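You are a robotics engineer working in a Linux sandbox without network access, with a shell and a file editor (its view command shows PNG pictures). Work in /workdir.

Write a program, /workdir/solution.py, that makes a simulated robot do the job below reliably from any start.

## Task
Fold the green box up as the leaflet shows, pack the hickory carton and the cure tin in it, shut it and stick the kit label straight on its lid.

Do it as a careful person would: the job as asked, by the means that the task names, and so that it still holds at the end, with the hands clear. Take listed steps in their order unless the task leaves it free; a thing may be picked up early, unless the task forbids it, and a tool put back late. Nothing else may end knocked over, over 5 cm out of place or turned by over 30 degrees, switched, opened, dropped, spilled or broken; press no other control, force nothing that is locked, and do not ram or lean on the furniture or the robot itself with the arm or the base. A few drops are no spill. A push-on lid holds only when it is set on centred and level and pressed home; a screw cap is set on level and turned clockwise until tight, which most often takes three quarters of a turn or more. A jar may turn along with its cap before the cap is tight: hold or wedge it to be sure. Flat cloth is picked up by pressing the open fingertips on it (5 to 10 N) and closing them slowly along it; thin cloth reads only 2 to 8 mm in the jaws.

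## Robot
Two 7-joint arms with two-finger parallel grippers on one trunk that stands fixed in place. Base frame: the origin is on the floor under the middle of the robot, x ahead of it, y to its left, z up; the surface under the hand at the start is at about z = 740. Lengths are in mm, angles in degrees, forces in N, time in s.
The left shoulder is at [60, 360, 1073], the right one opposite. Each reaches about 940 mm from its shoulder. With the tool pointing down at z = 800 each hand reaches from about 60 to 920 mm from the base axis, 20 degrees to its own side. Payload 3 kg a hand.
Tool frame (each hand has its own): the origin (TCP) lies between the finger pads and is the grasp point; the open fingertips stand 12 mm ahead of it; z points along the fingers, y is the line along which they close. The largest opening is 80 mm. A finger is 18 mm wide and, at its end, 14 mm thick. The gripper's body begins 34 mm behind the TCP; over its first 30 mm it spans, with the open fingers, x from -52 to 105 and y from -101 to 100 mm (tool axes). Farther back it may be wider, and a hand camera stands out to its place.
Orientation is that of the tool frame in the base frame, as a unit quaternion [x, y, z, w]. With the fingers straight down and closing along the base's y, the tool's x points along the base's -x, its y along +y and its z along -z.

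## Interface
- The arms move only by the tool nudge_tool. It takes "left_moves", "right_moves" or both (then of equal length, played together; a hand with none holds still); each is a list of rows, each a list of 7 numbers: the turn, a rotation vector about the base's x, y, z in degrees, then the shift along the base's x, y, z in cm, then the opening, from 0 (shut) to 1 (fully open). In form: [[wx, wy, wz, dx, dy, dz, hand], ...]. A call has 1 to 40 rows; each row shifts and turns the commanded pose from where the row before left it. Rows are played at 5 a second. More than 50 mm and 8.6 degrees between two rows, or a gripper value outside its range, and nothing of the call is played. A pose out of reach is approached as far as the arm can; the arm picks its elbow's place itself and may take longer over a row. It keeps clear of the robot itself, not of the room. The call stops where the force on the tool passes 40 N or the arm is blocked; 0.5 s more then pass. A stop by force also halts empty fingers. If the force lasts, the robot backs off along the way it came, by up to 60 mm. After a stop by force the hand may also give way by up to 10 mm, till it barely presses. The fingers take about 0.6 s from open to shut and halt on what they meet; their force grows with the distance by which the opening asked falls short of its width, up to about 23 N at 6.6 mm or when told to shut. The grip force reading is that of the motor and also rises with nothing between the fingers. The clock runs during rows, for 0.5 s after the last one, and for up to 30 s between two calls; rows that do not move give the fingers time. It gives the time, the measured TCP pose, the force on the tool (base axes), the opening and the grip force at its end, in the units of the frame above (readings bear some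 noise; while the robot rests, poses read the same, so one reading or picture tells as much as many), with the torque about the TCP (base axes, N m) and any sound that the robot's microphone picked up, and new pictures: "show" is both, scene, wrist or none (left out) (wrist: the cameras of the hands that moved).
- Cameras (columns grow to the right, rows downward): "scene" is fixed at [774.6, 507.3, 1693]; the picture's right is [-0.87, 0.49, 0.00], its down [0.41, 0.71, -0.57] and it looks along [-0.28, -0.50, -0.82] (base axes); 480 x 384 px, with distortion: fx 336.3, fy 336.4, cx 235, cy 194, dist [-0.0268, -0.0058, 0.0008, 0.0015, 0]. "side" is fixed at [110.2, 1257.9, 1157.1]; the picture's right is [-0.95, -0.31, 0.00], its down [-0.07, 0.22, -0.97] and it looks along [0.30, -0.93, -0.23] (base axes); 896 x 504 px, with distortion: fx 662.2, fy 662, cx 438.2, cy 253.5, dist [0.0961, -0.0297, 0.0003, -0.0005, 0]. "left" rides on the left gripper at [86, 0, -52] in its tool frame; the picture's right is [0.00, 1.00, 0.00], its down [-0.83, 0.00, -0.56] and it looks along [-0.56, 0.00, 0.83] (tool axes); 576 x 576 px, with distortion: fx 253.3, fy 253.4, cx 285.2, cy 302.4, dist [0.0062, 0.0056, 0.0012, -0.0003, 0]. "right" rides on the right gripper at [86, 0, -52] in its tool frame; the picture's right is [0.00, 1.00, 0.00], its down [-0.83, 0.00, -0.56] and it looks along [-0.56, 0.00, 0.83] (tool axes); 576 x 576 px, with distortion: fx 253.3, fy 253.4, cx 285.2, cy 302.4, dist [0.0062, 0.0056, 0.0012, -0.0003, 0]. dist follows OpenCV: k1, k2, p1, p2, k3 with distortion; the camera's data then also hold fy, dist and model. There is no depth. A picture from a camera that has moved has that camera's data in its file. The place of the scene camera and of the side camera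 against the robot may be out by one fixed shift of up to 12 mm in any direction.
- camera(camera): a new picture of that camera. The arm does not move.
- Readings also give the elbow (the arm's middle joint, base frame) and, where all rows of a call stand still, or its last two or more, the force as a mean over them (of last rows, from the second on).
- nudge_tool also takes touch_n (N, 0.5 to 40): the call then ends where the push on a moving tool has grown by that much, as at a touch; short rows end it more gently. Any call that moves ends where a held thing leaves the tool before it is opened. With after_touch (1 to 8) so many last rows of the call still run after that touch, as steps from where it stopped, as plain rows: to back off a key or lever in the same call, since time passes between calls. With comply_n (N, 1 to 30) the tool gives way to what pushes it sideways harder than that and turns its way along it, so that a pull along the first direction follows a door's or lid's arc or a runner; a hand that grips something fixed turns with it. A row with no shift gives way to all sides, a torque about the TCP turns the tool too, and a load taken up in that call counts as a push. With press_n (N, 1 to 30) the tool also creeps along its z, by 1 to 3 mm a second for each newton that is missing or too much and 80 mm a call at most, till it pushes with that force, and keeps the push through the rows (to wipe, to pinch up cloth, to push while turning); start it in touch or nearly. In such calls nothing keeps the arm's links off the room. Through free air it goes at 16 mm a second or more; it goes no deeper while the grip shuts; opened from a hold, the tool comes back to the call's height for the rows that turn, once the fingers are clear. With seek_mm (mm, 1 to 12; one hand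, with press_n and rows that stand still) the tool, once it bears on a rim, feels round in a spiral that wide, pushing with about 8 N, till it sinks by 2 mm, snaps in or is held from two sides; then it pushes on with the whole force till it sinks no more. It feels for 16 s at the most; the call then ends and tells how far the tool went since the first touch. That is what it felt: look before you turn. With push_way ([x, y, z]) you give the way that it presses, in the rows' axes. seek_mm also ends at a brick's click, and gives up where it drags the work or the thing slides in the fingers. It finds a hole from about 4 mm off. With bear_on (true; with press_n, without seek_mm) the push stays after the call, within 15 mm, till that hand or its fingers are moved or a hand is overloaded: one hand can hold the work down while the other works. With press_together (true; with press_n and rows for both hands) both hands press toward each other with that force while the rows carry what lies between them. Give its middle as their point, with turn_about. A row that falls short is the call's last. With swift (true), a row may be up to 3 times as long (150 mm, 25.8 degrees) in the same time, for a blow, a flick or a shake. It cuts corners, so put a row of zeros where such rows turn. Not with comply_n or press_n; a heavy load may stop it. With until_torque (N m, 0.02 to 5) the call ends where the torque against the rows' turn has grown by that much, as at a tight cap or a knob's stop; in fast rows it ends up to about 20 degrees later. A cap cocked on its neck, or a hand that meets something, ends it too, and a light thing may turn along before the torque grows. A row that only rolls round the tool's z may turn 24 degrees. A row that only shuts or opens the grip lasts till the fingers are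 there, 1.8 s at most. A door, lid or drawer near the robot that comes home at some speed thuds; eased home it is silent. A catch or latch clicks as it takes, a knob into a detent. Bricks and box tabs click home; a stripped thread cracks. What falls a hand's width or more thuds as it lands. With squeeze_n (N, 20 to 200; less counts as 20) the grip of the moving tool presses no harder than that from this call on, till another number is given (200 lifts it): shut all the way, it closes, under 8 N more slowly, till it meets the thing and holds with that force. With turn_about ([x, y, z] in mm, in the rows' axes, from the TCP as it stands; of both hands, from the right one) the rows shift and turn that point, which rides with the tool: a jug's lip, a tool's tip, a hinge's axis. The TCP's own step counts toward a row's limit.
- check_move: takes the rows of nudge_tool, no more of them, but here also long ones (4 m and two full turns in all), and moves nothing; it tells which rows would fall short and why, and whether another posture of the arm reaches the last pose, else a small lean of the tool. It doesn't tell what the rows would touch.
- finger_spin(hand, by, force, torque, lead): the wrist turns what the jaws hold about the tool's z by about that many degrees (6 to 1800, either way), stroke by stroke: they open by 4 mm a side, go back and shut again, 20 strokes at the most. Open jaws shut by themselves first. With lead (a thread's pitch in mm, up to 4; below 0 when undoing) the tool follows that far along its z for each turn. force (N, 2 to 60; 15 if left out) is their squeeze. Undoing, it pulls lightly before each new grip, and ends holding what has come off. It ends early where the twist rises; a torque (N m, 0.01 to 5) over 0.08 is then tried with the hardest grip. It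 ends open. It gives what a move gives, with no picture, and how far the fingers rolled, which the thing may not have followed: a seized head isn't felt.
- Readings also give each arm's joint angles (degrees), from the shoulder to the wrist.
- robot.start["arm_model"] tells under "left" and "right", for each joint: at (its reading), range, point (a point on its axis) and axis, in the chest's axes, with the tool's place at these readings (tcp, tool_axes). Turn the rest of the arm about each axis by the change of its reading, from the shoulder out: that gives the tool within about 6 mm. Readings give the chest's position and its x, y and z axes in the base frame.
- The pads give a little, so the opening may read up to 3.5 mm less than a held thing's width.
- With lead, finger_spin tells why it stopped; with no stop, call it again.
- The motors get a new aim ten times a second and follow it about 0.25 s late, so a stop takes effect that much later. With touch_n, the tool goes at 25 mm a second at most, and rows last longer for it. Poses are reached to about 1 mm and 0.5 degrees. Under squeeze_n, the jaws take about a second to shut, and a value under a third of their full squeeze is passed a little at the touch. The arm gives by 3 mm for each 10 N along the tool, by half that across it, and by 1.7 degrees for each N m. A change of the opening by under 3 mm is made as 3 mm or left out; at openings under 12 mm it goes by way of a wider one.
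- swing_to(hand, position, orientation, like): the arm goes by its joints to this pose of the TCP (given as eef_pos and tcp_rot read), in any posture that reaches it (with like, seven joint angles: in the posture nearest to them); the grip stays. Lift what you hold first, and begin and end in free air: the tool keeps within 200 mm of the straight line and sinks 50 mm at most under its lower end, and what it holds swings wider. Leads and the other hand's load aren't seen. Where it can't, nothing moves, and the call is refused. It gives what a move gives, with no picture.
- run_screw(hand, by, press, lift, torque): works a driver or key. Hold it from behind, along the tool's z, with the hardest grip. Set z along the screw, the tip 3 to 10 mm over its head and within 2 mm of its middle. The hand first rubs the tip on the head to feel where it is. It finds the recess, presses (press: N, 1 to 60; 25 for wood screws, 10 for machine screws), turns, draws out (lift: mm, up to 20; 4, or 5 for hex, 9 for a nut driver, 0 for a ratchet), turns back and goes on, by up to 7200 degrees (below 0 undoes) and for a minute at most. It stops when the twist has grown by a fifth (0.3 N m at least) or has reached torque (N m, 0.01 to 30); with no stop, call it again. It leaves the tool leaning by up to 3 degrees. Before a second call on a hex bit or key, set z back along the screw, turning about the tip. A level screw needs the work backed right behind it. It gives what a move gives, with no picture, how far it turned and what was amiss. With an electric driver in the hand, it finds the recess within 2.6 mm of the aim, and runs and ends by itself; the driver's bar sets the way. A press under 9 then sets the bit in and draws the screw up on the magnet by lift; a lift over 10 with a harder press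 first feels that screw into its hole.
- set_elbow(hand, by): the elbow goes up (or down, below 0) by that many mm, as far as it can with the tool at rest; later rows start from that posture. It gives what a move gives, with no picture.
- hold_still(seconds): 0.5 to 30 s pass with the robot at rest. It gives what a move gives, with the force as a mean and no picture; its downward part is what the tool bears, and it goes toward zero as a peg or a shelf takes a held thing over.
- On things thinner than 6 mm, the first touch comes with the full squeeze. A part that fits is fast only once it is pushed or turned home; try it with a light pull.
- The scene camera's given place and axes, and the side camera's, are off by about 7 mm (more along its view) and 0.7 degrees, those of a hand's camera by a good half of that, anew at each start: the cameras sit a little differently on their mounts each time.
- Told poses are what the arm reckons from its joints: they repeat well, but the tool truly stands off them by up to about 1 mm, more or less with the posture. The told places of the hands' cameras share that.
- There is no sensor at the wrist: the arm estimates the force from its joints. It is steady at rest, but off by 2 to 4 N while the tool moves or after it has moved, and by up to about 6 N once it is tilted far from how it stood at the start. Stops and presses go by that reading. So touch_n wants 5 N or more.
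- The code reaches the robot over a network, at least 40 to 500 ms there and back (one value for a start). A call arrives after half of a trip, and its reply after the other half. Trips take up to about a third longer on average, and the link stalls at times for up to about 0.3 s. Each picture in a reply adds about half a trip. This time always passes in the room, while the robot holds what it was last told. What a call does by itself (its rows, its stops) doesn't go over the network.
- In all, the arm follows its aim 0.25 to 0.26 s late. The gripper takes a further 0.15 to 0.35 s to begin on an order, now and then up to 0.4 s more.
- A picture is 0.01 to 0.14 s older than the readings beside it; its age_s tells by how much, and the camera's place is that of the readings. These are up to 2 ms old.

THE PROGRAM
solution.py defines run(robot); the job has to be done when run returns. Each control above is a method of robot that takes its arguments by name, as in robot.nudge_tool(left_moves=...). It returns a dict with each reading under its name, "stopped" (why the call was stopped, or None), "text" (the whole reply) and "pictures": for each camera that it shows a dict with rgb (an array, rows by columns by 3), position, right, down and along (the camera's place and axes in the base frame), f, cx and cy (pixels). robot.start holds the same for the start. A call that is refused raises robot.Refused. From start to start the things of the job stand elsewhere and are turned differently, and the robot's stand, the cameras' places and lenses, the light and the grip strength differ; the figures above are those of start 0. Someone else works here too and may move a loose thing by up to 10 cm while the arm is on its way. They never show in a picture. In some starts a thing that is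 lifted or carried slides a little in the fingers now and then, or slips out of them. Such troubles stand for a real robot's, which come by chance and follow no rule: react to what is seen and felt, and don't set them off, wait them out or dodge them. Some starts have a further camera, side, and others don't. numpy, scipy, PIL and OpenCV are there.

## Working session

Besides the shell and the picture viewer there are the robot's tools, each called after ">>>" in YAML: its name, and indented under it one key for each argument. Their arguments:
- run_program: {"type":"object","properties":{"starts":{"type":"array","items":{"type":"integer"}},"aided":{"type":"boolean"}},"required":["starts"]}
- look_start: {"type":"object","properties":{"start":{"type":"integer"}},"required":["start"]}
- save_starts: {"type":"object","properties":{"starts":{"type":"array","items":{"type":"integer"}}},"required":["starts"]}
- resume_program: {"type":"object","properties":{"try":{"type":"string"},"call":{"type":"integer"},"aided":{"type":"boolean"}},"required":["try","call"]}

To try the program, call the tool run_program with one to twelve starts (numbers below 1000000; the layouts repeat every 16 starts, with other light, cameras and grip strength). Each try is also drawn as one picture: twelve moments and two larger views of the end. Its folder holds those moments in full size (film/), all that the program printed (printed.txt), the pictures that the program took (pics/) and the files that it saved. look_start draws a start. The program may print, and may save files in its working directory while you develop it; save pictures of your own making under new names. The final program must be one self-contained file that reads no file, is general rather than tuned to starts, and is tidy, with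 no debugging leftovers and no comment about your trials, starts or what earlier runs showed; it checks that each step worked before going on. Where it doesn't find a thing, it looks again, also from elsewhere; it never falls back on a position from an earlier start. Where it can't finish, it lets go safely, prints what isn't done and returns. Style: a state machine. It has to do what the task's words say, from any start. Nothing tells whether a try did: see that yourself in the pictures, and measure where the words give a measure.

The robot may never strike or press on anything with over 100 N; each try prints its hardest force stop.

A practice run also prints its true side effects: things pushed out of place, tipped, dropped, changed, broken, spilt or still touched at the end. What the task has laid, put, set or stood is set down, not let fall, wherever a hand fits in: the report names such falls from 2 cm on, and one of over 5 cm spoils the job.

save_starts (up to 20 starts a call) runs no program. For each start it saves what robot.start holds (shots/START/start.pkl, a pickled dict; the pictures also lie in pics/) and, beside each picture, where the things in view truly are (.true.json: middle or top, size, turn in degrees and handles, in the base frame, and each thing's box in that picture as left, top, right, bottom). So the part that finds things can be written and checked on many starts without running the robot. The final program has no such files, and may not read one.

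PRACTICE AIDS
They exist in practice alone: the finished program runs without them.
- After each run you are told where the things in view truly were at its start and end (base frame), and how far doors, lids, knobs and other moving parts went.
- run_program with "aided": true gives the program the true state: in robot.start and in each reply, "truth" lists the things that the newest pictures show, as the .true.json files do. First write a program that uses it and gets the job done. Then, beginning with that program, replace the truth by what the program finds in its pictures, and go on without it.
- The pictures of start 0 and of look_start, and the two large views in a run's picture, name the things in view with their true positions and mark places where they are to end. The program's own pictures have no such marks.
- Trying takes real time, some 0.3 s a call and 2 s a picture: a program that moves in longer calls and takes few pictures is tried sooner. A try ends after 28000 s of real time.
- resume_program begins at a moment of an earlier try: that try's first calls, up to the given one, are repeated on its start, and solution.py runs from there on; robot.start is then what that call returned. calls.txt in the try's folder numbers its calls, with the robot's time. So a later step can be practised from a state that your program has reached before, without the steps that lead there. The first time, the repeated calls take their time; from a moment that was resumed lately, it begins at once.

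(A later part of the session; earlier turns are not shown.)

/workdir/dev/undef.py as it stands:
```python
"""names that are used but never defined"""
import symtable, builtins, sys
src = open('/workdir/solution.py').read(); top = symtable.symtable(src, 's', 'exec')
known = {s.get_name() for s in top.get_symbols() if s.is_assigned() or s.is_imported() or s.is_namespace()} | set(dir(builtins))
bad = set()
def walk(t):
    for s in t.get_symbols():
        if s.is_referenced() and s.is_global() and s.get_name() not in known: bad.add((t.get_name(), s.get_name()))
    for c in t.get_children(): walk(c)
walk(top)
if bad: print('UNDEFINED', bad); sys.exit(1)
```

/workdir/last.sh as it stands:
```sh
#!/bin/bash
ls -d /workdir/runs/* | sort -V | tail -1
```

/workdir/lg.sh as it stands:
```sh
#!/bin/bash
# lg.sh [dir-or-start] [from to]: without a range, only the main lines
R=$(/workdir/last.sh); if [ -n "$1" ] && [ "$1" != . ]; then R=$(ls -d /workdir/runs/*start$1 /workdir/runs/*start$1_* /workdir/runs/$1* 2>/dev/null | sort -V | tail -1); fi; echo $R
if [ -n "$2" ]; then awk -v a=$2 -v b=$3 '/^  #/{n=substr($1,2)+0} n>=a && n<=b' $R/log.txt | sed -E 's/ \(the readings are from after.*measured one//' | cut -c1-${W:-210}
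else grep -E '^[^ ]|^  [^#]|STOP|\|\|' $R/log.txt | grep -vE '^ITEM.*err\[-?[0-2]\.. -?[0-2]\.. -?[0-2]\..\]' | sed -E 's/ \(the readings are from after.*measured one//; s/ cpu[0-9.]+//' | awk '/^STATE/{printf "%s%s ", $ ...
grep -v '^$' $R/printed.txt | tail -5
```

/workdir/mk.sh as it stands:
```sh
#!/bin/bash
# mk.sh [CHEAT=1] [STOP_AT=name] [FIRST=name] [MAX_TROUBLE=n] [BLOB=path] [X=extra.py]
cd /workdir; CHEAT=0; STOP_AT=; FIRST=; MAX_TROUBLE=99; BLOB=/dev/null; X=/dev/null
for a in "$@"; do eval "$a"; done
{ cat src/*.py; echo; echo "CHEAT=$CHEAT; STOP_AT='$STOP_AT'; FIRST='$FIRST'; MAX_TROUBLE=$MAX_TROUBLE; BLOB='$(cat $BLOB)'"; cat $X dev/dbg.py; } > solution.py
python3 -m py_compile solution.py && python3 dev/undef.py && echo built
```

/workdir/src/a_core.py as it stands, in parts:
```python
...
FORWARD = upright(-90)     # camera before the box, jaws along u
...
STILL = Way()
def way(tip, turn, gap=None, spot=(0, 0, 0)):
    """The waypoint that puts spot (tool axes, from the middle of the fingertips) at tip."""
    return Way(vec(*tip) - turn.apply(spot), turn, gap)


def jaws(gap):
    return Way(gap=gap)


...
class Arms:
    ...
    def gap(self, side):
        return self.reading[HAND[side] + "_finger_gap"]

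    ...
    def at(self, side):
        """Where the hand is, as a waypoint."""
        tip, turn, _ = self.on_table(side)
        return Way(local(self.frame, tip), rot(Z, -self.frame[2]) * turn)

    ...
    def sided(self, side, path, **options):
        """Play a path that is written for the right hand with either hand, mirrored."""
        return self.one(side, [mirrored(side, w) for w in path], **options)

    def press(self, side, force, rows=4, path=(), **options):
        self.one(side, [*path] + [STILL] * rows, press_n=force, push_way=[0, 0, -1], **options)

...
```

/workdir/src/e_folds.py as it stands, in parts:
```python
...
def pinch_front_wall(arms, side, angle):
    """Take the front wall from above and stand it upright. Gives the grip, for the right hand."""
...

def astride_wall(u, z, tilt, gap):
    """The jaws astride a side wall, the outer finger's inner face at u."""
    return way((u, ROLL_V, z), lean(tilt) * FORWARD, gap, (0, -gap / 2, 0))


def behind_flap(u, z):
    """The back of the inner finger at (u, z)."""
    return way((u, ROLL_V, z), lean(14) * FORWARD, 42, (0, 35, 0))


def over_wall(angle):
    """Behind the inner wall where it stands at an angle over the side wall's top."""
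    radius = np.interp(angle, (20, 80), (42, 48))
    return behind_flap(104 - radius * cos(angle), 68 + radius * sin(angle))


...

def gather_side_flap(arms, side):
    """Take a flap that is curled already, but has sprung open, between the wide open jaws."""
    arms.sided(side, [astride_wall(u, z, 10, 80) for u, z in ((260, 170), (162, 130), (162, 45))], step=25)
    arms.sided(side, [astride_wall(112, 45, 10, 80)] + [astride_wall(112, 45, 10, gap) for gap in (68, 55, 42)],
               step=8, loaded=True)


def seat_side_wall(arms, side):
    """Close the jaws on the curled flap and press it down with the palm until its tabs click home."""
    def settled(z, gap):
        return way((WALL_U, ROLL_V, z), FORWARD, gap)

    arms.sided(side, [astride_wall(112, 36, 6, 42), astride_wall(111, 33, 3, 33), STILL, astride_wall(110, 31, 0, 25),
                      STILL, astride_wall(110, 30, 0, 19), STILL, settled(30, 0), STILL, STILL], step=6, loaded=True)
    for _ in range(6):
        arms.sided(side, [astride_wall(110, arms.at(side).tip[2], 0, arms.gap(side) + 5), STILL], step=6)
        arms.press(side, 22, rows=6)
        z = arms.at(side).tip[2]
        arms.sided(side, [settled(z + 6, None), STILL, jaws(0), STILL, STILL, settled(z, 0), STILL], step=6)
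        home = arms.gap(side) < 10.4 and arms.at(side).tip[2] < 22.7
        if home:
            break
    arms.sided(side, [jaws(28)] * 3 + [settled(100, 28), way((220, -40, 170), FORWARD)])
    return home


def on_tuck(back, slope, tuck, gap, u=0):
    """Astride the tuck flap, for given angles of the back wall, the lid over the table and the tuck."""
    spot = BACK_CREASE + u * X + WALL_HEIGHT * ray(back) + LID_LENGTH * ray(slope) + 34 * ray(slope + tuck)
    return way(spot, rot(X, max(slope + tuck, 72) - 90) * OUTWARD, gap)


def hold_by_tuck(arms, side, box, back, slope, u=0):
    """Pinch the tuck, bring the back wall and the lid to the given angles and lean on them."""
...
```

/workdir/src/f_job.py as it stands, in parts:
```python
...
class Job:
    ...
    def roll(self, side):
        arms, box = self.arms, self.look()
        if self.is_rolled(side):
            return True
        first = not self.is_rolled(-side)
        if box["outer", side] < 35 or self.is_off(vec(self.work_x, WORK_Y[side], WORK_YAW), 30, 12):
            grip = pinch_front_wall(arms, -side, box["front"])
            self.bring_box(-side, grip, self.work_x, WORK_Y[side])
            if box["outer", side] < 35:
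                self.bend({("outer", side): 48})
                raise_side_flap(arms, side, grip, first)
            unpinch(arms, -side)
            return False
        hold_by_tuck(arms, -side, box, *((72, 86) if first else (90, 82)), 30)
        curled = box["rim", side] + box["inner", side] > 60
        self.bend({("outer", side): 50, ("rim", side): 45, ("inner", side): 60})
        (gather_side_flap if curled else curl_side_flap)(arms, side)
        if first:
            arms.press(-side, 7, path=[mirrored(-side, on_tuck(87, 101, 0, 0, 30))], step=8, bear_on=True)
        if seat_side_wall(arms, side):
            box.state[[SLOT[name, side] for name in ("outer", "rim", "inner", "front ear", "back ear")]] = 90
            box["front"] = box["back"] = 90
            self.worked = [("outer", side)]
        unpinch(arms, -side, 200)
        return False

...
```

>>> resume_program:
  try: "094_start13"
  call: 146
  aided: true

```text
start 13: the program ran to its end; ended at 408 s after 10 calls; force stops 0; side effects: ck box flap is still touched; ck box right side is still touched; ck box right inner is still touched; ck box right roll is still touched; picture: runs/096_start13/film.png
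truly, at the start (base frame, mm): green box middle [557.0, 101.0, 741.0], turned -84.0 degrees; hickory carton middle [721.0, 413.0, 750.0], turned -80.0 degrees; green box inside top [561.0, 101.0, 743.0], turned -84.0 degrees; cure tin middle [501.0, 439.0, 750.0], turned 119.0 degrees; kit label middle [673.0, -256.0, 815.0], turned -63.0 degrees; green box right wall top middle [577.0, -75.0, 741.0], turned to 0.0 degrees (shut 90.0, open 0.0); green box right inner wall middle [581.0, -110.0, 741.0], turned to 0.0 degrees (shut 90.0, open 0.0); green box right outer wall middle [573.0, -40.0, 741.0], turned to 0.0 degrees (shut 90.0, open 0.0); green box right front ear middle [475.0, -44.0, 741.0], turned to -0.0 degrees (shut 90.0, open 0.0); green box right back ear middle [669.0, -23.0, 741.0], turned to 0.0 degrees (shut 90.0, open 0.0); label feeder middle [697.0, -245.0, 777.0], turned -63.0 degrees; green box front wall middle [459.0, 90.0, 741.0], turned to 0.0 degrees (shut 90.0, open 0.0); green box back wall middle [656.0, 111.0, 741.0], turned to -0.0 degrees (shut 90.0, open 0.0); green box left inner wall middle [534.0, 311.0, 741.0], turned to 0.0 degrees (shut 90.0, open 0.0); green box right lid wing middle [767.0, 2.0, 741.0], turned to 0.0 degrees (shut 90.0, open 0.0); green box left wall top middle [538.0, 276.0, 741.0], turned to 0.0 degrees (shut 90.0, open 0.0)
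truly, at the end (base frame, mm): green box middle [498.0, 204.0, 741.0], turned -90.0 degrees; hickory carton middle [725.0, 417.0, 750.0], turned 0.0 degrees; green box inside top [502.0, 204.0, 743.0], turned -90.0 degrees; cure tin middle [499.0, 523.0, 750.0], turned 180.0 degrees; kit label middle [673.0, -256.0, 815.0], turned -63.0 degrees; green box right front ear middle [461.0, 99.0, 774.0], turned to 89.8 degrees (shut 90.0, open 0.0); green box right inner wall middle [498.0, 102.0, 776.0], turned to 100.0 degrees (shut 90.0, open 0.0); green box right outer wall middle [498.0, 96.0, 774.0], turned to 90.3 degrees (shut 90.0, open 0.0); green box tuck flap middle [536.0, 204.0, 962.0], turned to -0.5 degrees (shut 90.0, open 0.0); green box right wall top middle [498.0, 99.0, 807.0], turned to 80.3 degrees (shut 90.0, open 0.0); green box front wall middle [431.0, 204.0, 774.0], turned to 88.5 degrees (shut 90.0, open 0.0); green box lid middle [555.0, 203.0, 870.0], turned to 14.3 degrees (shut 90.0, open 0.0); green box right lid wing middle [554.0, 82.0, 871.0], turned to 0.0 degrees (shut 90.0, open 0.0); green box back wall middle [566.0, 203.0, 774.0], turned to 87.3 degrees (shut 90.0, open 0.0); green box left lid wing middle [555.0, 325.0, 871.0], turned to 0.5 degrees (shut 90.0, open 0.0); green box left front ear middle [461.0, 312.0, 774.0], turned to 83.2 degrees (shut 90.0, open 0.0)
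truly, parts that move: green box right wall top turns from 90 (shut) to 0 (open) degrees: 0 at the start, 0 to 99.3 on the way, 80.3 at the end; green box right inner wall turns from 90 (shut) to 0 (open) degrees: 0 at the start, 0 to 110.6 on the way, 100 at the end; green box right outer wall turns from 90 (shut) to 0 (open) degrees: 0 at the start, 0 to 90.4 on the way, 90.3 at the end; green box right front ear turns from 90 (shut) to 0 (open) degrees: -0 at the start, -0 to 90 on the way, 89.8 at the end; green box right back ear turns from 90 (shut) to 0 (open) degrees: 0 at the start, 0 to 90 on the way, 89.8 at the end; green box front wall turns from 90 (shut) to 0 (open) degrees: 0 at the start, 0 to 88.5 on the way, 88.5 at the end; green box back wall turns from 90 (shut) to 0 (open) degrees: -0 at the start, -0 to 87.3 on the way, 87.3 at the end; green box left inner wall turns from 90 (shut) to 0 (open) degrees: 0 at the start, 0 to 0 on the way, 0 at the end
```

```bash
cd /workdir; W=230 ./lg.sh 13 139 165
```

```text
/workdir/runs/096_start13
  #147  t=393 | r[91.2 -27.9 33.1] F[-3 1 0] g42.0 ## F=88 B=86 lid=15 RT=99 RI=39 box[-0 -2] y0
  #148  t=395 | r[97.4 -27.8 26.4] F[-3 1 1] g32.4 ## F=88 B=86 lid=16 RT=99 RI=57 box[1 -1] y0
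  #149  t=396 | r[100.5 -27.6 26.9] F[-4 2 1] g27.0 ## F=88 B=86 lid=15 RT=98 RI=64 box[1 -1] y0
  #150  t=398 | r[104.1 -27.4 28.3] F[-2 1 3] g20.4 ## F=88 B=86 lid=15 RT=77 RI=93 box[1 -1] y0
  #151  t=399 | r[105.4 -27.3 28.1] F[-3 1 3] g13.4 STOP: stopped in row 2 (right hand): the held thing left the tool; the commanded pose is now the measured one ## F=88 B=86 lid=15 RT=70 RI=108 box[-0 0] y0
  #152  t=400 | r[105.7 -28.4 29.5] F[-3 1 -2] g9.6 ## F=88 B=86 lid=16 RT=70 RI=110 box[1 -1] y0
  #153  t=402 | r[104.9 -28.2 28.6] F[-3 1 1] g9.2 ## F=88 B=86 lid=15 RT=70 RI=111 box[-0 -1] y0
  #154  t=404 | r[105.0 -28.1 28.6] F[2 -3 11] g9.2 ## F=88 B=86 lid=15 RT=70 RI=110 box[-0 -1] y0
  #155  t=406 | r[104.5 -28.0 27.2] F[3 -5 17] g9.6 || heard: click, click ## F=88 B=86 lid=15 RT=80 RI=100 box[-0 -1] y0
  #156  t=408 | r[104.7 -26.7 22.8] F[6 -6 26] g9.4 ## F=88 B=87 lid=14 RT=80 RI=100 box[-0 -1] y0
END
FINISHED #156 t=408
```

```bash
cd /workdir; python3 - <<'E'
p='src/e_folds.py'; s=open(p).read()
old=s[s.index("def gather_side_flap"):s.index("def on_tuck")]
new='''def gather_side_flap(arms, side):
    """Draw a flap that is curled already, but has sprung open, back over the ears."""
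    arms.sided(side, [behind_flap(245, 170), behind_flap(125, 130), behind_flap(125, 90)], step=35)
    arms.sided(side, [behind_flap(118, 68), behind_flap(90, 66), behind_flap(66, 66)], step=8, loaded=True)


def seat_side_wall(arms, side):
    """Close the jaws on the curled flap and press it down. Gives True where its tabs are home."""
    def play(*keys):
        arms.sided(side, [w for key in keys for w in (astride_wall(*key), STILL)], step=6, loaded=True, giving=True)

    arms.sided(side, [astride_wall(112, 45, 10, 42), astride_wall(112, 34, 0, 42)], step=6, loaded=True)
    home = False
    for outer in (110, 111.5, 108.5, 110):
        # Leaning inward, the inner finger lifts the wall, so that its tabs ride over the floor.
        play((113, 30, -8, 32), (113, 30, -10, 24), (113, 30, -10, 19), (112, 30, -8, 14))
        play((outer + 1, 30, -4, 10), (outer, 28, 0, 10))
        if arms.gap(side) < 11:
            arms.press(side, 22, rows=8, giving=True)
            clicked = "click" in arms.reading["text"]
            play((outer + 2, arms.at(side).tip[2], 0, 14))
            arms.press(side, 22, rows=8, giving=True)
            home = clicked or "click" in arms.reading["text"] or arms.at(side).tip[2] < 22.4
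            if home:
                break
    arms.sided(side, [jaws(28)] * 3 + [astride_wall(119, 100, 0, 28), way((220, -40, 170), FORWARD)], giving=True)
    return home


'''
s=s.replace(old,new)
s=s.replace('''def astride_wall(u, z, tilt, gap):''','''def finish_curl(arms, side):
    arms.sided(side, [over_wall(angle) for angle in (30, 20, 12)], step=10, loaded=True)


def astride_wall(u, z, tilt, gap):''') if False else s
s=s.replace('''    arms.sided(side, [astride_wall(112, 45, 10, 42), astride_wall(112, 34, 0, 42)], step=6, loaded=True)
    home''','''    arms.sided(side, [over_wall(20), over_wall(12), astride_wall(112, 45, 10, 42), astride_wall(112, 34, 0, 42)],
               step=7, loaded=True)
    home''')
open(p,'w').write(s)
E
./mk.sh CHEAT=1 MAX_TROUBLE=0 STOP_AT=fold_wings BLOB=runs/090_start13/state131.bin
```

```text
built
```

>>> resume_program:
  try: "090_start13"
  call: 131
  aided: true

```text
start 13: the program ran to its end; ended at 583 s after 84 calls; force stops 0; side effects: none; picture: runs/097_start13/film.png
truly, at the start (base frame, mm): green box middle [557.0, 101.0, 741.0], turned -84.0 degrees; hickory carton middle [721.0, 413.0, 750.0], turned -80.0 degrees; green box inside top [561.0, 101.0, 743.0], turned -84.0 degrees; cure tin middle [501.0, 439.0, 750.0], turned 119.0 degrees; kit label middle [673.0, -256.0, 815.0], turned -63.0 degrees; green box right wall top middle [577.0, -75.0, 741.0], turned to 0.0 degrees (shut 90.0, open 0.0); green box right inner wall middle [581.0, -110.0, 741.0], turned to 0.0 degrees (shut 90.0, open 0.0); green box right outer wall middle [573.0, -40.0, 741.0], turned to 0.0 degrees (shut 90.0, open 0.0); green box right front ear middle [475.0, -44.0, 741.0], turned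 to -0.0 degrees (shut 90.0, open 0.0); green box right back ear middle [669.0, -23.0, 741.0], turned to 0.0 degrees (shut 90.0, open 0.0); label feeder middle [697.0, -245.0, 777.0], turned -63.0 degrees; green box front wall middle [459.0, 90.0, 741.0], turned to 0.0 degrees (shut 90.0, open 0.0); green box back wall middle [656.0, 111.0, 741.0], turned to -0.0 degrees (shut 90.0, open 0.0); green box left inner wall middle [534.0, 311.0, 741.0], turned to 0.0 degrees (shut 90.0, open 0.0); green box right lid wing middle [767.0, 2.0, 741.0], turned to 0.0 degrees (shut 90.0, open 0.0); green box left wall top middle [538.0, 276.0, 741.0], turned to 0.0 degrees (shut 90.0, open 0.0)
truly, at the end (base frame, mm): green box middle [497.0, 121.0, 741.0], turned -91.0 degrees; hickory carton middle [500.0, 80.0, 753.0], turned -1.0 degrees; green box inside top [501.0, 121.0, 743.0], turned -91.0 degrees; cure tin middle [502.0, 162.0, 753.0], turned 179.0 degrees; kit label middle [673.0, -256.0, 815.0], turned -63.0 degrees; green box right lid wing middle [567.0, -1.0, 873.0], turned to 0.0 degrees (shut 90.0, open 0.0); green box left lid wing middle [570.0, 242.0, 873.0], turned to 0.3 degrees (shut 90.0, open 0.0); green box tuck flap middle [573.0, 120.0, 965.0], turned to -0.0 degrees (shut 90.0, open 0.0); green box lid middle [568.0, 120.0, 871.0], turned to -1.9 degrees (shut 90.0, open 0.0); label feeder middle [697.0, -245.0, 777.0], turned -63.0 degrees; green box left wall top middle [498.0, 226.0, 807.0], turned to 90.0 degrees (shut 90.0, open 0.0); green box right wall top middle [496.0, 16.0, 807.0], turned to 89.8 degrees (shut 90.0, open 0.0); green box right back ear middle [533.0, 16.0, 773.0], turned to 89.6 degrees (shut 90.0, open 0.0); green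 box left back ear middle [536.0, 226.0, 773.0], turned to 89.6 degrees (shut 90.0, open 0.0); green box left outer wall middle [498.0, 230.0, 774.0], turned to 89.6 degrees (shut 90.0, open 0.0); green box right outer wall middle [496.0, 13.0, 774.0], turned to 89.6 degrees (shut 90.0, open 0.0)
truly, parts that move: green box right wall top turns from 90 (shut) to 0 (open) degrees: 0 at the start, 0 to 98.5 on the way, 89.8 at the end; green box right inner wall turns from 90 (shut) to 0 (open) degrees: 0 at the start, 0 to 106.6 on the way, 89.6 at the end; green box right outer wall turns from 90 (shut) to 0 (open) degrees: 0 at the start, 0 to 90.4 on the way, 89.6 at the end; green box right front ear turns from 90 (shut) to 0 (open) degrees: -0 at the start, -0 to 90 on the way, 89.6 at the end; green box right back ear turns from 90 (shut) to 0 (open) degrees: 0 at the start, 0 to 95.5 on the way, 89.6 at the end; green box front wall turns from 90 (shut) to 0 (open) degrees: 0 at the start, 0 to 90.5 on the way, 89.4 at the end; green box back wall turns from 90 (shut) to 0 (open) degrees: -0 at the start, -0 to 88.9 on the way, 88.9 at the end; green box left inner wall turns from 90 (shut) to 0 (open) degrees: 0 at the start, 0 to 111.8 on the way, 89.4 at the end
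```

```bash
cd /workdir; W=200 ./lg.sh 13 142 260
```

```text
/workdir/runs/097_start13
  #142 roll:1610 t=387 | l[-29.0 38.5 226.0] F[-2 0 6] g2.8 ## F=89 B=86 lid=16 RT=41 RI=12 box[-1 0] y0
  #143 seat_side_wall:1202 t=390 | r[91.5 -28.2 35.7] F[-2 0 2] g42.0 ## F=89 B=86 lid=16 RT=98 RI=37 box[-0 0] y0
  #144 play:1200 t=394 | r[105.7 -27.5 30.7] F[0 3 4] g14.6 ## F=89 B=86 lid=16 RT=69 RI=107 box[1 1] y-1
  #145 play:1200 t=395 | r[105.8 -27.9 29.6] F[1 2 1] g9.6 STOP: stopped in row 4 (right hand): the held thing left the tool; the commanded pose is now the measured one ## F=89 B=86 lid=16 RT=77 RI=10
  #146 seat_side_wall:1210 t=398 | r[104.4 -27.7 21.9] F[4 -5 23] g12.0 || heard: click, click ## F=89 B=87 lid=15 box[1 1] y-1
  #147 play:1200 t=400 | r[103.9 -27.6 21.9] F[2 -3 21] g13.6 ## F=89 B=88 lid=14 box[-0 1] y-1
  #148 seat_side_wall:1213 t=403 | r[103.9 -27.6 21.9] F[3 -3 22] g13.6 ## F=89 B=88 lid=14 box[-0 1] y-1
  #149 seat_side_wall:1217 t=406 | r[222.7 -41.5 159.1] F[-2 -0 -1] g27.6 ## B=88 lid=13 Lbe=74 box[1 1] y-1
  #150 unpinch:1000 t=410 | l[-228.5 18.5 312.2] F[0 -1 -1] g44.8 ## F=89 B=88 lid=10 box[1 1] y-1
STATE roll_right #150 t=410
  #151 snap:1410 t=414 | l[-250.2 20.0 360.5] F[0 -0 -0] g79.6 | r[250.0 19.5 360.4] F[-1 -1 0] g80.0 ## lid=10 Lfe=83 Lbe=74 box[1 1] y-1
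LOOK #151 q=0.58 [500 204 -90] cpu0.8 err[-0.4 0.6 0.5] F=89 B=90 lid=9 Lfe=84 Lbe=79(74)
  #152 swing_to (array([-47, 10, 28, 125, 19, 74, -116]), array([-30, 6, 14, 106, 18, 76, -111]))
  #153 swing_to (array([2, 10, 28, 122, 20, 54, -70]), array([9, 10, 16, 103, 18, 60, -72]))
STATE roll_left #153 t=419
  #154 pinch_front_wall:1007 t=424 | r[59.6 -66.3 41.5] F[-2 -2 -0] g56.0 ## F=89 B=88 lid=10 Lfe=83 Lbe=74 box[1 0] y-1
  #155 pinch:993 t=426 | r[59.8 -66.0 41.8] F[-2 -2 -0] g2.8 ## F=89 B=88 lid=10 Lfe=83 Lbe=74 box[1 1] y-1
  #156 carry_box:1023 t=427 | r[60.5 -66.8 45.0] F[-1 -1 1] g2.8 ## F=89 B=88 lid=10 Lfe=83 Lbe=74 box[1 -1] y0 tilt1
  #157 carry_box:1025 t=430 | r[60.4 -66.5 47.3] F[-1 1 -0] g2.8 ## F=89 B=88 lid=10 Lfe=83 Lbe=74 box[1 -0] y0 tilt1
  #158 carry_box:1026 t=431 | r[60.2 -66.9 41.5] F[-2 -1 1] g2.8 ## F=90 B=88 lid=10 Lfe=83 Lbe=74 box[0 0] y0
  #159 raise_side_flap:1155 t=436 | l[-243.2 -34.6 39.7] F[0 -0 0] g79.6 ## F=90 B=88 Lfe=83 box[0 0] y0
  #160 raise_side_flap:1157 t=438 | r[59.3 -37.9 93.1] F[-2 -1 -2] g2.8 ## F=90 B=88 Lfe=83 box[-1 6] y0 tilt24
  #161 raise_side_flap:1158 t=439 | l[-195.3 -35.7 38.9] F[-1 -0 -1] g79.6 ## F=90 Lfe=83 Lbe=74 box[-1 6] y0 tilt24
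  #162 raise_side_flap:1159 t=441 | r[59.7 -66.3 41.8] F[-1 -1 2] g2.8 ## F=90 LO=8 LT=4 LI=3 Lfe=83 Lbe=74 box[0 0] y0 tilt1
  #163 raise_side_flap:1160 t=443 | r[59.5 -65.8 41.8] F[2 -2 10] g2.8 ## F=90 LO=8 LT=4 LI=3 Lfe=83 Lbe=74 box[0 0] y0
  #164 raise_side_flap:1161 t=446 | l[-61.6 -5.1 129.5] F[-1 -1 0] g80.0 ## F=89 lid=9 LT=7 LI=6 box[1 3] y-2
  #165 raise_side_flap:1162 t=449 | l[-195.7 -23.9 168.9] F[2 -0 0] g79.6 ## F=89 B=87 box[1 2] y-1
  #166 unpinch:1000 t=452 | r[179.9 -77.5 125.5] F[-2 -1 0] g45.4 ## LO=40 Lfe=85 box[0 2] y-1
STATE roll_left #166 t=452
  #167 snap:1410 t=457 | l[-250.5 19.6 359.9] F[2 1 0] g79.6 | r[248.6 20.9 359.2] F[0 -2 1] g80.0 ## lid=9 Lbe=83 box[0 2] y-1
LOOK #167 q=0.70 [501 121 -91] cpu0.6 err[-0.6 0.6 0.4] F=89 B=87 lid=10 LO=42 Lfe=85 Lbe=79(83)
  #168 swing_to (array([-38, 10, 28, 130, 22, 70, -108]), array([-13, 2, 6, 111, 21, 71, -105]))
  #169 swing_to (array([-8, 10, 28, 127, 27, 60, -84]), array([7, 5, 10, 109, 21, 62, -82]))
  #170 hold_by_tuck:1232 t=464 | r[30.4 51.4 228.4] F[-2 -0 1] g64.0 ## F=89 B=87 lid=9 box[1 1] y-0
  #171 pinch:993 t=466 | r[30.8 51.7 228.8] F[-1 0 1] g2.8 ## F=89 B=87 lid=9 tk=-2 box[1 -0] y1
  #172 hold_by_tuck:1236 t=468 | r[30.2 88.8 229.0] F[-1 0 0] g2.8 ## F=89 B=87 lid=7 tk=-2 box[-0 -8] y-0 tilt10
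  #173 hold_by_tuck:1237 t=470 | r[29.9 90.2 226.9] F[-1 1 7] g2.8 ## F=89 B=87 lid=8 tk=-2 box[-0 -8] y-0 tilt11
  #174 curl_side_flap:1186 t=474 | l[-242.1 -27.5 53.4] F[-5 -3 4] g41.2 ## B=86 lid=4 tk=-2 LO=42 LT=2 LI=2 Lfe=86 Lbe=82 box[2 -6] y-0 tilt7
  #175 curl_side_flap:1187 t=476 | l[-142.7 -27.9 108.0] F[0 1 1] g41.6 ## F=89 B=86 lid=7 tk=-2 LO=88 LT=4 LI=4 box[1 -6] y-0 tilt9
  #176 curl_side_flap:1188 t=478 | l[-105.0 -28.0 88.8] F[-1 -1 4] g41.6 ## F=89 B=86 lid=8 tk=-2 LT=62 LI=11 box[2 -6] y1 tilt10
  #177 seat_side_wall:1202 t=481 | l[-91.4 -27.2 35.4] F[3 1 4] g42.0 ## F=89 B=86 lid=-6 LT=99 LI=37 box[-0 -7] y-0
  #178 play:1200 t=485 | l[-106.0 -27.0 30.9] F[1 0 4] g15.0 ## F=89 B=86 lid=-5 LT=70 LI=105 box[-1 -6] y-0
  #179 play:1200 t=487 | l[-105.5 -27.5 30.7] F[2 2 2] g9.2 STOP: stopped in row 4 (left hand): the held thing left the tool; the commanded pose is now the measured one ## F=89 B=86 lid=-5 LT=68 LI=11
  #180 seat_side_wall:1210 t=490 | l[-105.4 -27.2 28.7] F[-1 -4 21] g9.6 || heard: click, click ## F=89 B=87 lid=-6 LT=80 LI=100 box[-0 -6] y-0
  #181 play:1200 t=492 | l[-104.9 -28.9 22.3] F[2 -1 6] g14.4 ## F=89 B=88 lid=-8 LT=83 LI=96 box[-0 -5] y-0
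  #182 seat_side_wall:1213 t=494 | l[-104.8 -28.5 21.7] F[3 -7 22] g14.4 ## F=89 B=88 lid=-8 box[-0 -5] y-0
  #183 seat_side_wall:1217 t=498 | l[-220.7 -40.3 162.8] F[2 1 2] g28.4 ## B=88 lid=-5 box[-0 -5] y-0 tilt2
  #184 unpinch:1000 t=502 | r[231.5 85.9 311.7] F[-1 0 0] g45.0 ## F=89 B=89 lid=-2 box[-0 -4] y-0
STATE roll_left #184 t=502
  #185 snap:1410 t=506 | l[-249.7 20.3 360.6] F[1 -1 -1] g80.0 | r[249.7 20.3 360.6] F[-1 -1 0] g80.0 ## lid=-2 box[-0 -4] y-1
LOOK #185 q=0.64 [496 121 -91] cpu0.4 err[-1.1 0.2 0.3] F=89 B=87
  #186 swing_to (array([-34, 10, 28, 130, 10, 67, -99]), array([-8, 2, 0, 111, 21, 71, -105]))
  #187 swing_to (array([-8, 10, 28, 127, 25, 60, -83]), array([3, 5, 15, 109, 20, 62, -82]))
STATE pack #187 t=511
  #188 snap:1410 t=515 | l[705.2 415.2 190.8] F[1 -0 2] g80.0 ## lid=-2 box[497 121] y-91
ITEM hickory carton (array([725, 416, 0]), 21) err[0.2 -1.2 0.0]
  #189 snap:1410 t=518 | l[724.7 415.6 80.6] F[1 0 -1] g80.0 ## B=89 lid=-2 box[497 121] y-91
ITEM hickory carton (array([725, 416, 0]), 21) err[0.2 -1.2 0.0]
  #190 pick:1749 t=519 | l[725.5 415.6 29.3] F[0 -0 2] g80.0 ## B=89 lid=-2 box[497 121] y-91
  #191 pick:1750 t=521 | l[725.4 416.0 10.3] F[1 -1 4] g80.0 ## B=89 lid=-2 box[497 121] y-91
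  #192 pick:1752 t=524 | l[725.4 415.9 10.3] F[1 -1 4] g50.4 ## B=89 lid=-2 box[497 121] y-91
  #193 pick:1756 t=525 | l[725.1 416.1 106.1] F[1 -3 -0] g50.4 ## B=89 lid=-2 box[497 121] y-91
  #194 pack:1629 t=531 | l[40.1 5.0 50.5] F[2 0 1] g50.4 ## F=89 B=89 lid=-2 box[0 1] y-0
  #195 set_down:1762 t=532 | l[40.4 5.0 33.8] F[2 -0 1] g50.4 ## F=89 B=89 lid=-2 box[0 1] y-0
  #196 set_down:1763 t=534 | l[40.5 5.1 18.9] F[2 1 1] g50.4 ## F=89 B=89 lid=-2 box[0 1] y-0 tilt1
  #197 set_down:1764 t=536 | l[39.5 4.0 74.6] F[0 2 -1] g64.4 ## F=89 B=89 lid=-2 box[0 1] y-0
  #198 pack:1632 t=539 | l[-230.2 -29.0 151.0] F[2 1 0] g64.4 ## F=89 B=89 lid=-2 box[0 1] y-0
STATE pack #198 t=539
  #199 snap:1410 t=544 | l[-249.7 18.7 359.3] F[2 -0 0] g80.0 | r[249.9 20.1 359.8] F[-2 -1 -1] g80.0 ## lid=-2 box[0 1] y-1
LOOK #199 q=0.67 [496 121 -91] cpu0.4 err[-0.8 0.2 0.2] F=89 B=88
  #200 swing_to (array([-35, 10, 28, 131, 15, 68, -102]), array([-10, 2, 2, 111, 21, 71, -106]))
  #201 swing_to (array([-8, 10, 28, 128, 24, 59, -82]), array([8, 5, 9, 108, 21, 62, -82]))
  #202 snap:1410 t=552 | l[478.0 522.4 189.5] F[2 -1 2] g80.0 ##  box[497 121] y-91
ITEM cure tin (array([499, 522, 0]), 21) err[0.0 -0.8 0.0]
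  #203 snap:1410 t=554 | l[499.1 522.3 80.7] F[2 -1 -1] g80.0 ##  box[497 121] y-91
ITEM cure tin (array([499, 522, 0]), 21) err[0.0 -0.8 0.0]
  #204 pick:1749 t=556 | l[499.0 522.3 28.4] F[3 -2 3] g80.0 ##  box[497 121] y-91
  #205 pick:1750 t=558 | l[499.4 522.2 11.3] F[1 -2 4] g80.0 ##  box[497 121] y-91
  #206 pick:1752 t=560 | l[499.3 522.2 11.3] F[1 -2 3] g53.6 ##  box[497 121] y-91
  #207 pick:1756 t=562 | l[498.6 521.6 106.3] F[1 -1 -1] g53.6 ##  box[497 121] y-91
  #208 pack:1629 t=566 | l[-40.4 5.2 50.3] F[2 2 -0] g53.6 ## F=89 B=89 lid=-2 box[0 1] y-0
  #209 set_down:1762 t=567 | l[-39.6 4.5 33.4] F[2 2 0] g53.6 ## F=89 B=89 lid=-2 box[0 1] y-0
  #210 set_down:1763 t=569 | l[-40.6 5.2 18.7] F[2 2 2] g53.6 ## F=89 B=89 lid=-3 box[0 1] y-0
  #211 set_down:1764 t=571 | l[-39.9 5.1 75.9] F[2 1 0] g65.6 ## F=89 B=89 lid=-2 box[0 1] y-0
  #212 pack:1632 t=574 | l[-229.8 -30.1 149.2] F[4 -0 1] g65.6 ## F=89 B=89 lid=-2 box[0 1] y-0
STATE pack #212 t=574
  #213 snap:1410 t=578 | l[-249.4 20.1 360.1] F[2 -1 -1] g79.6 | r[249.4 20.5 360.1] F[-2 -1 1] g80.0 ## lid=-2 box[0 1] y-1
LOOK #213 q=0.68 [496 121 -91] cpu0.4 err[-0.5 0.5 0.2] F=89 B=88
  #214 swing_to (array([-36, 10, 28, 131, 18, 69, -104]), array([-9, 2, 2, 111, 20, 71, -105]))
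  #215 swing_to (array([-8, 10, 28, 128, 25, 59, -82]), array([8, 5, 9, 108, 21, 62, -82]))
END
FINISHED #215 t=583
```

```bash
cd /workdir; python3 - <<'E'
p='src/f_job.py'; s=open(p).read()
s=s.replace('''        hold_by_tuck(arms, -side, box, *((72, 86) if first else (90, 82)), 30)
''','''        if first:
            hold_by_tuck(arms, -side, box, 72, 86, 30)
        else:
            pinch_front_wall(arms, -side, box["front"])
            arms.press(-side, 10, bear_on=True)
''')
open(p,'w').write(s)
E
./mk.sh CHEAT=1 MAX_TROUBLE=0 BLOB=runs/097_start13/state166.bin
```

```text
built
```

>>> resume_program:
  try: "097_start13"
  call: 166
  aided: true

```text
start 13: the program ran to its end; ended at 592 s after 49 calls; force stops 1, the hardest at 46 N; side effects: ck box front is still touched; picture: runs/098_start13/film.png
truly, at the start (base frame, mm): green box middle [557.0, 101.0, 741.0], turned -84.0 degrees; hickory carton middle [721.0, 413.0, 750.0], turned -80.0 degrees; green box inside top [561.0, 101.0, 743.0], turned -84.0 degrees; cure tin middle [501.0, 439.0, 750.0], turned 119.0 degrees; kit label middle [673.0, -256.0, 815.0], turned -63.0 degrees; green box right wall top middle [577.0, -75.0, 741.0], turned to 0.0 degrees (shut 90.0, open 0.0); green box right inner wall middle [581.0, -110.0, 741.0], turned to 0.0 degrees (shut 90.0, open 0.0); green box right outer wall middle [573.0, -40.0, 741.0], turned to 0.0 degrees (shut 90.0, open 0.0); green box right front ear middle [475.0, -44.0, 741.0], turned to -0.0 degrees (shut 90.0, open 0.0); green box right back ear middle [669.0, -23.0, 741.0], turned to 0.0 degrees (shut 90.0, open 0.0); label feeder middle [697.0, -245.0, 777.0], turned -63.0 degrees; green box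 front wall middle [459.0, 90.0, 741.0], turned to 0.0 degrees (shut 90.0, open 0.0); green box back wall middle [656.0, 111.0, 741.0], turned to -0.0 degrees (shut 90.0, open 0.0); green box left inner wall middle [534.0, 311.0, 741.0], turned to 0.0 degrees (shut 90.0, open 0.0); green box right lid wing middle [767.0, 2.0, 741.0], turned to 0.0 degrees (shut 90.0, open 0.0); green box left wall top middle [538.0, 276.0, 741.0], turned to 0.0 degrees (shut 90.0, open 0.0)
truly, at the end (base frame, mm): green box middle [508.0, 118.0, 741.0], turned -91.0 degrees; hickory carton middle [515.0, 76.0, 753.0], turned -1.0 degrees; green box inside top [512.0, 118.0, 743.0], turned -91.0 degrees; cure tin middle [511.0, 159.0, 753.0], turned 180.0 degrees; kit label middle [673.0, -256.0, 815.0], turned -63.0 degrees; green box left front ear middle [474.0, 224.0, 772.0], turned to 89.6 degrees (shut 90.0, open 0.0); green box left wall top middle [510.0, 223.0, 806.0], turned to 90.5 degrees (shut 90.0, open 0.0); green box left inner wall middle [510.0, 219.0, 774.0], turned to 88.9 degrees (shut 90.0, open 0.0); green box left outer wall middle [510.0, 227.0, 774.0], turned to 89.6 degrees (shut 90.0, open 0.0); green box left back ear middle [546.0, 223.0, 773.0], turned to 89.6 degrees (shut 90.0, open 0.0); green box front wall middle [442.0, 119.0, 774.0], turned to 90.8 degrees (shut 90.0, open 0.0); green box left lid wing middle [576.0, 238.0, 873.0], turned to -0.2 degrees (shut 90.0, open 0.0); green box back wall middle [575.0, 117.0, 774.0], turned to 89.3 degrees (shut 90.0, open 0.0); green box lid middle [574.0, 117.0, 871.0], turned to 1.4 degrees (shut 90.0, open 0.0); green box right front ear middle [470.0, 14.0, 772.0], turned to 89.6 degrees (shut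 90.0, open 0.0); green box tuck flap middle [567.0, 117.0, 965.0], turned to 11.0 degrees (shut 90.0, open 0.0)
truly, parts that move: green box right wall top turns from 90 (shut) to 0 (open) degrees: 0 at the start, 0 to 98.5 on the way, 89.8 at the end; green box right inner wall turns from 90 (shut) to 0 (open) degrees: 0 at the start, 0 to 106.6 on the way, 89.6 at the end; green box right outer wall turns from 90 (shut) to 0 (open) degrees: 0 at the start, 0 to 90.4 on the way, 89.6 at the end; green box right front ear turns from 90 (shut) to 0 (open) degrees: -0 at the start, -0 to 90 on the way, 89.6 at the end; green box right back ear turns from 90 (shut) to 0 (open) degrees: 0 at the start, 0 to 95.5 on the way, 89.6 at the end; green box front wall turns from 90 (shut) to 0 (open) degrees: 0 at the start, 0 to 90.8 on the way, 90.8 at the end; green box back wall turns from 90 (shut) to 0 (open) degrees: -0 at the start, -0 to 89.3 on the way, 89.3 at the end; green box left inner wall turns from 90 (shut) to 0 (open) degrees: 0 at the start, 0 to 101.3 on the way, 88.9 at the end
```

```bash
cd /workdir; W=170 ./lg.sh 13 170 184 | head -20;  W=200 ./lg.sh 13 212 400
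```

```text
/workdir/runs/098_start13
  #170 pinch_front_wall:1007 t=466 | r[60.6 -66.6 41.1] F[-1 -1 0] g56.0 ## F=89 B=87 lid=9 Lfe=85 Lbe=83 box[1 1] y-0
  #171 pinch:993 t=468 | r[60.7 -66.5 41.3] F[-2 -1 0] g2.8 ## F=89 B=87 lid=9 Lfe=86 Lbe=83 box[1 1] y-0
  #172 roll:1609 t=470 | r[60.7 -66.1 41.2] F[1 -3 9] g2.8 ## F=90 B=87 lid=9 Lfe=86 Lbe=83 box[1 1] y-0
  #173 curl_side_flap:1186 t=474 | l[-243.0 -27.3 53.2] F[-7 0 6] g40.2 ## F=90 B=87 LO=41 LT=2 Lfe=86 box[2 1] y-0
  #174 curl_side_flap:1187 t=477 | l[-143.2 -27.5 106.2] F[-1 0 0] g41.6 ## F=90 LO=86 LT=4 LI=4 box[1 2] y-0
  #175 curl_side_flap:1188 t=479 | l[-104.4 -27.8 87.9] F[-0 2 5] g41.8 ## F=90 LT=40 LI=13 box[1 2] y-0
  #176 seat_side_wall:1202 t=482 | l[-91.3 -27.2 33.9] F[5 -0 4] g42.2 ## F=90 LT=99 LI=39 box[1 2] y-0
  #177 play:1200 t=486 | l[-105.9 -27.8 28.8] F[2 0 1] g14.4 STOP: stopped in row 9 (left hand): the held thing left the tool; the commanded pose is now the measured one 
  #178 play:1200 t=487 | l[-104.8 -27.8 29.6] F[1 -1 5] g9.6 || heard: click, click ## F=90 LT=80 LI=100 box[0 2] y-0
  #179 seat_side_wall:1210 t=490 | l[-103.9 -27.6 21.7] F[1 -6 22] g10.6 ## F=90 box[0 2] y-0
  #180 play:1200 t=492 | l[-104.7 -27.5 21.6] F[3 -5 21] g13.6 ## F=90 box[0 2] y-0
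  #181 seat_side_wall:1213 t=494 | l[-104.7 -27.5 21.6] F[2 -6 21] g13.6 ## F=90 box[0 2] y-0
  #182 seat_side_wall:1217 t=498 | l[-220.3 -40.1 162.6] F[1 1 1] g27.6 ## F=90 B=89 lid=9 box[0 2] y-0
  #183 unpinch:1000 t=502 | r[269.9 -77.3 125.2] F[-2 -1 1] g44.8 ##  box[0 2] y-0
STATE roll_left #183 t=502
  #184 snap:1410 t=507 | l[-249.1 19.9 359.3] F[0 -3 0] g80.0 | r[250.3 19.4 359.5] F[-0 -2 1] g80.0 ## lid=9 box[0 2] y-1
LOOK #184 q=0.75 [502 120 -91] cpu0.6 err[-1.0 -0.9 0.2] F=90 B=90 lid=8 tk=-4(-0)
/workdir/runs/098_start13
  #212 snap:1410 t=581 | l[-249.8 19.7 359.9] F[1 -0 -0] g79.6 | r[249.5 20.2 360.0] F[-1 -1 1] g80.0 ## tk=11 box[1 1] y-1
LOOK #212 q=0.68 [504 120 -91] cpu0.4 err[-0.3 0.0 0.4] F=89 B=89 tk=10
  #213 swing_to (array([-36, 10, 28, 130, 16, 68, -103]), array([-7, 2, -0, 111, 22, 71, -106]))
  #214 swing_to (array([-8, 10, 28, 127, 24, 59, -82]), array([7, 5, 10, 109, 20, 62, -82]))
STATE fold_wings #214 t=586
  #215 pinch_side_wall:1016 t=592 | l[-101.6 -53.3 71.1] F[1 0 1] g39.6 STOP: stopped in row 21 (left hand): the force on the tool passed its limit at 46 N ## F=91 B=89 tk=11 box[2 4] y-0
TROUBLE fold_wings stopped in row 21 (left hand): the force on the tool passed its limit at 46 N
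END
FINISHED #215 t=592
```

```bash
cd /workdir; W=200 ./lg.sh 13 186 212
```

```text
/workdir/runs/098_start13
  #186 swing_to (array([-8, 10, 28, 127, 26, 60, -83]), array([7, 5, 10, 108, 20, 62, -82]))
STATE pack #186 t=512
  #187 snap:1410 t=516 | l[705.9 415.1 189.8] F[1 -2 1] g80.0 ## lid=9 box[503 121] y-91
ITEM hickory carton (array([725, 416, 0]), 21) err[0.2 -1.2 0.0]
  #188 snap:1410 t=519 | l[725.2 415.7 80.4] F[-0 -2 1] g80.0 ## B=89 lid=9 box[503 121] y-91
ITEM hickory carton (array([725, 416, 0]), 21) err[0.2 -1.2 0.0]
  #189 pick:1753 t=521 | l[725.2 416.4 28.4] F[1 -1 1] g80.0 ## B=89 lid=9 box[503 121] y-91
  #190 pick:1754 t=522 | l[724.8 415.5 11.4] F[1 -0 2] g80.0 ## B=89 lid=9 box[503 121] y-91
  #191 pick:1756 t=525 | l[724.9 415.4 11.5] F[1 -1 2] g50.4 ## B=89 lid=9 box[503 121] y-91
  #192 pick:1760 t=526 | l[724.4 416.1 105.8] F[1 -1 1] g50.4 ## B=89 lid=9 box[503 121] y-91
  #193 pack:1633 t=532 | l[40.0 6.3 49.4] F[1 0 2] g50.4 ## F=90 B=89 lid=7 box[-1 2] y-0 tilt7
  #194 set_down:1766 t=533 | l[40.6 4.8 35.0] F[1 0 0] g50.4 ## F=90 B=89 lid=6 box[-1 2] y-0 tilt7
  #195 set_down:1767 t=535 | l[40.5 4.6 18.4] F[2 1 1] g50.4 ## F=90 B=89 box[-1 2] y-0
  #196 set_down:1768 t=537 | l[38.9 4.6 75.4] F[3 1 -0] g64.4 ## F=90 B=89 lid=3 box[-1 2] y-0 tilt2
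  #197 pack:1636 t=541 | l[-229.5 -29.6 150.0] F[2 0 2] g64.4 ## F=90 B=89 lid=5 box[-1 2] y-0
STATE pack #197 t=541
  #198 snap:1410 t=545 | l[-249.6 20.8 359.8] F[1 -1 1] g80.0 | r[250.1 19.8 360.0] F[-1 -1 0] g80.0 ## lid=5 box[-1 2] y-1
LOOK #198 q=0.71 [503 121 -91] cpu0.4 err[-0.7 -0.4 0.3] F=90 B=89 lid=5
  #199 swing_to (array([-35, 10, 28, 130, 15, 68, -102]), array([-7, 2, -0, 111, 21, 71, -105]))
  #200 swing_to (array([-8, 10, 28, 127, 24, 59, -82]), array([7, 5, 10, 109, 20, 62, -82]))
  #201 snap:1410 t=553 | l[477.3 522.5 189.8] F[1 -2 2] g80.0 ##  box[504 121] y-91
ITEM cure tin (array([499, 522, -1]), 21) err[0.0 -0.8 -1.0]
  #202 snap:1410 t=556 | l[499.5 522.0 81.2] F[1 -2 -1] g80.0 ##  box[504 121] y-91
ITEM cure tin (array([500, 523, 0]), 21) err[0.8 0.0 0.0]
  #203 pick:1753 t=558 | l[498.5 521.9 28.7] F[0 -2 3] g80.0 ##  box[504 121] y-91
  #204 pick:1754 t=559 | l[499.7 522.6 11.5] F[-1 -2 3] g80.0 ##  box[504 121] y-91
  #205 pick:1756 t=562 | l[499.4 522.6 11.3] F[-1 -2 3] g53.6 ##  box[504 121] y-91
  #206 pick:1760 t=563 | l[498.3 522.5 106.3] F[1 -1 -1] g53.6 ##  box[504 121] y-91
  #207 pack:1633 t=568 | l[-39.5 5.8 49.4] F[1 2 -1] g53.6 || the left wrist leant on something, up to 18 N ## F=89 B=88 lid=2 box[-0 1] y-0 tilt6
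  #208 set_down:1766 t=569 | l[-40.5 5.1 34.3] F[2 1 0] g53.6 ## F=89 B=88 lid=3 box[-0 1] y-0 tilt7
  #209 set_down:1767 t=570 | l[-40.1 4.7 19.4] F[2 3 2] g53.6 ## F=89 B=88 lid=-5 box[-0 1] y-0 tilt1
  #210 set_down:1768 t=573 | l[-39.6 5.1 75.3] F[1 2 -0] g65.6 ## F=89 B=88 lid=-3 box[1 1] y-0
  #211 pack:1636 t=576 | l[-229.4 -30.3 149.0] F[2 1 -1] g65.6 ## F=89 B=89 tk=11 box[1 1] y-0
STATE pack #211 t=576
  #212 snap:1410 t=581 | l[-249.8 19.7 359.9] F[1 -0 -0] g79.6 | r[249.5 20.2 360.0] F[-1 -1 1] g80.0 ## tk=11 box[1 1] y-1
LOOK #212 q=0.68 [504 120 -91] cpu0.4 err[-0.3 0.0 0.4] F=89 B=89 tk=10
```

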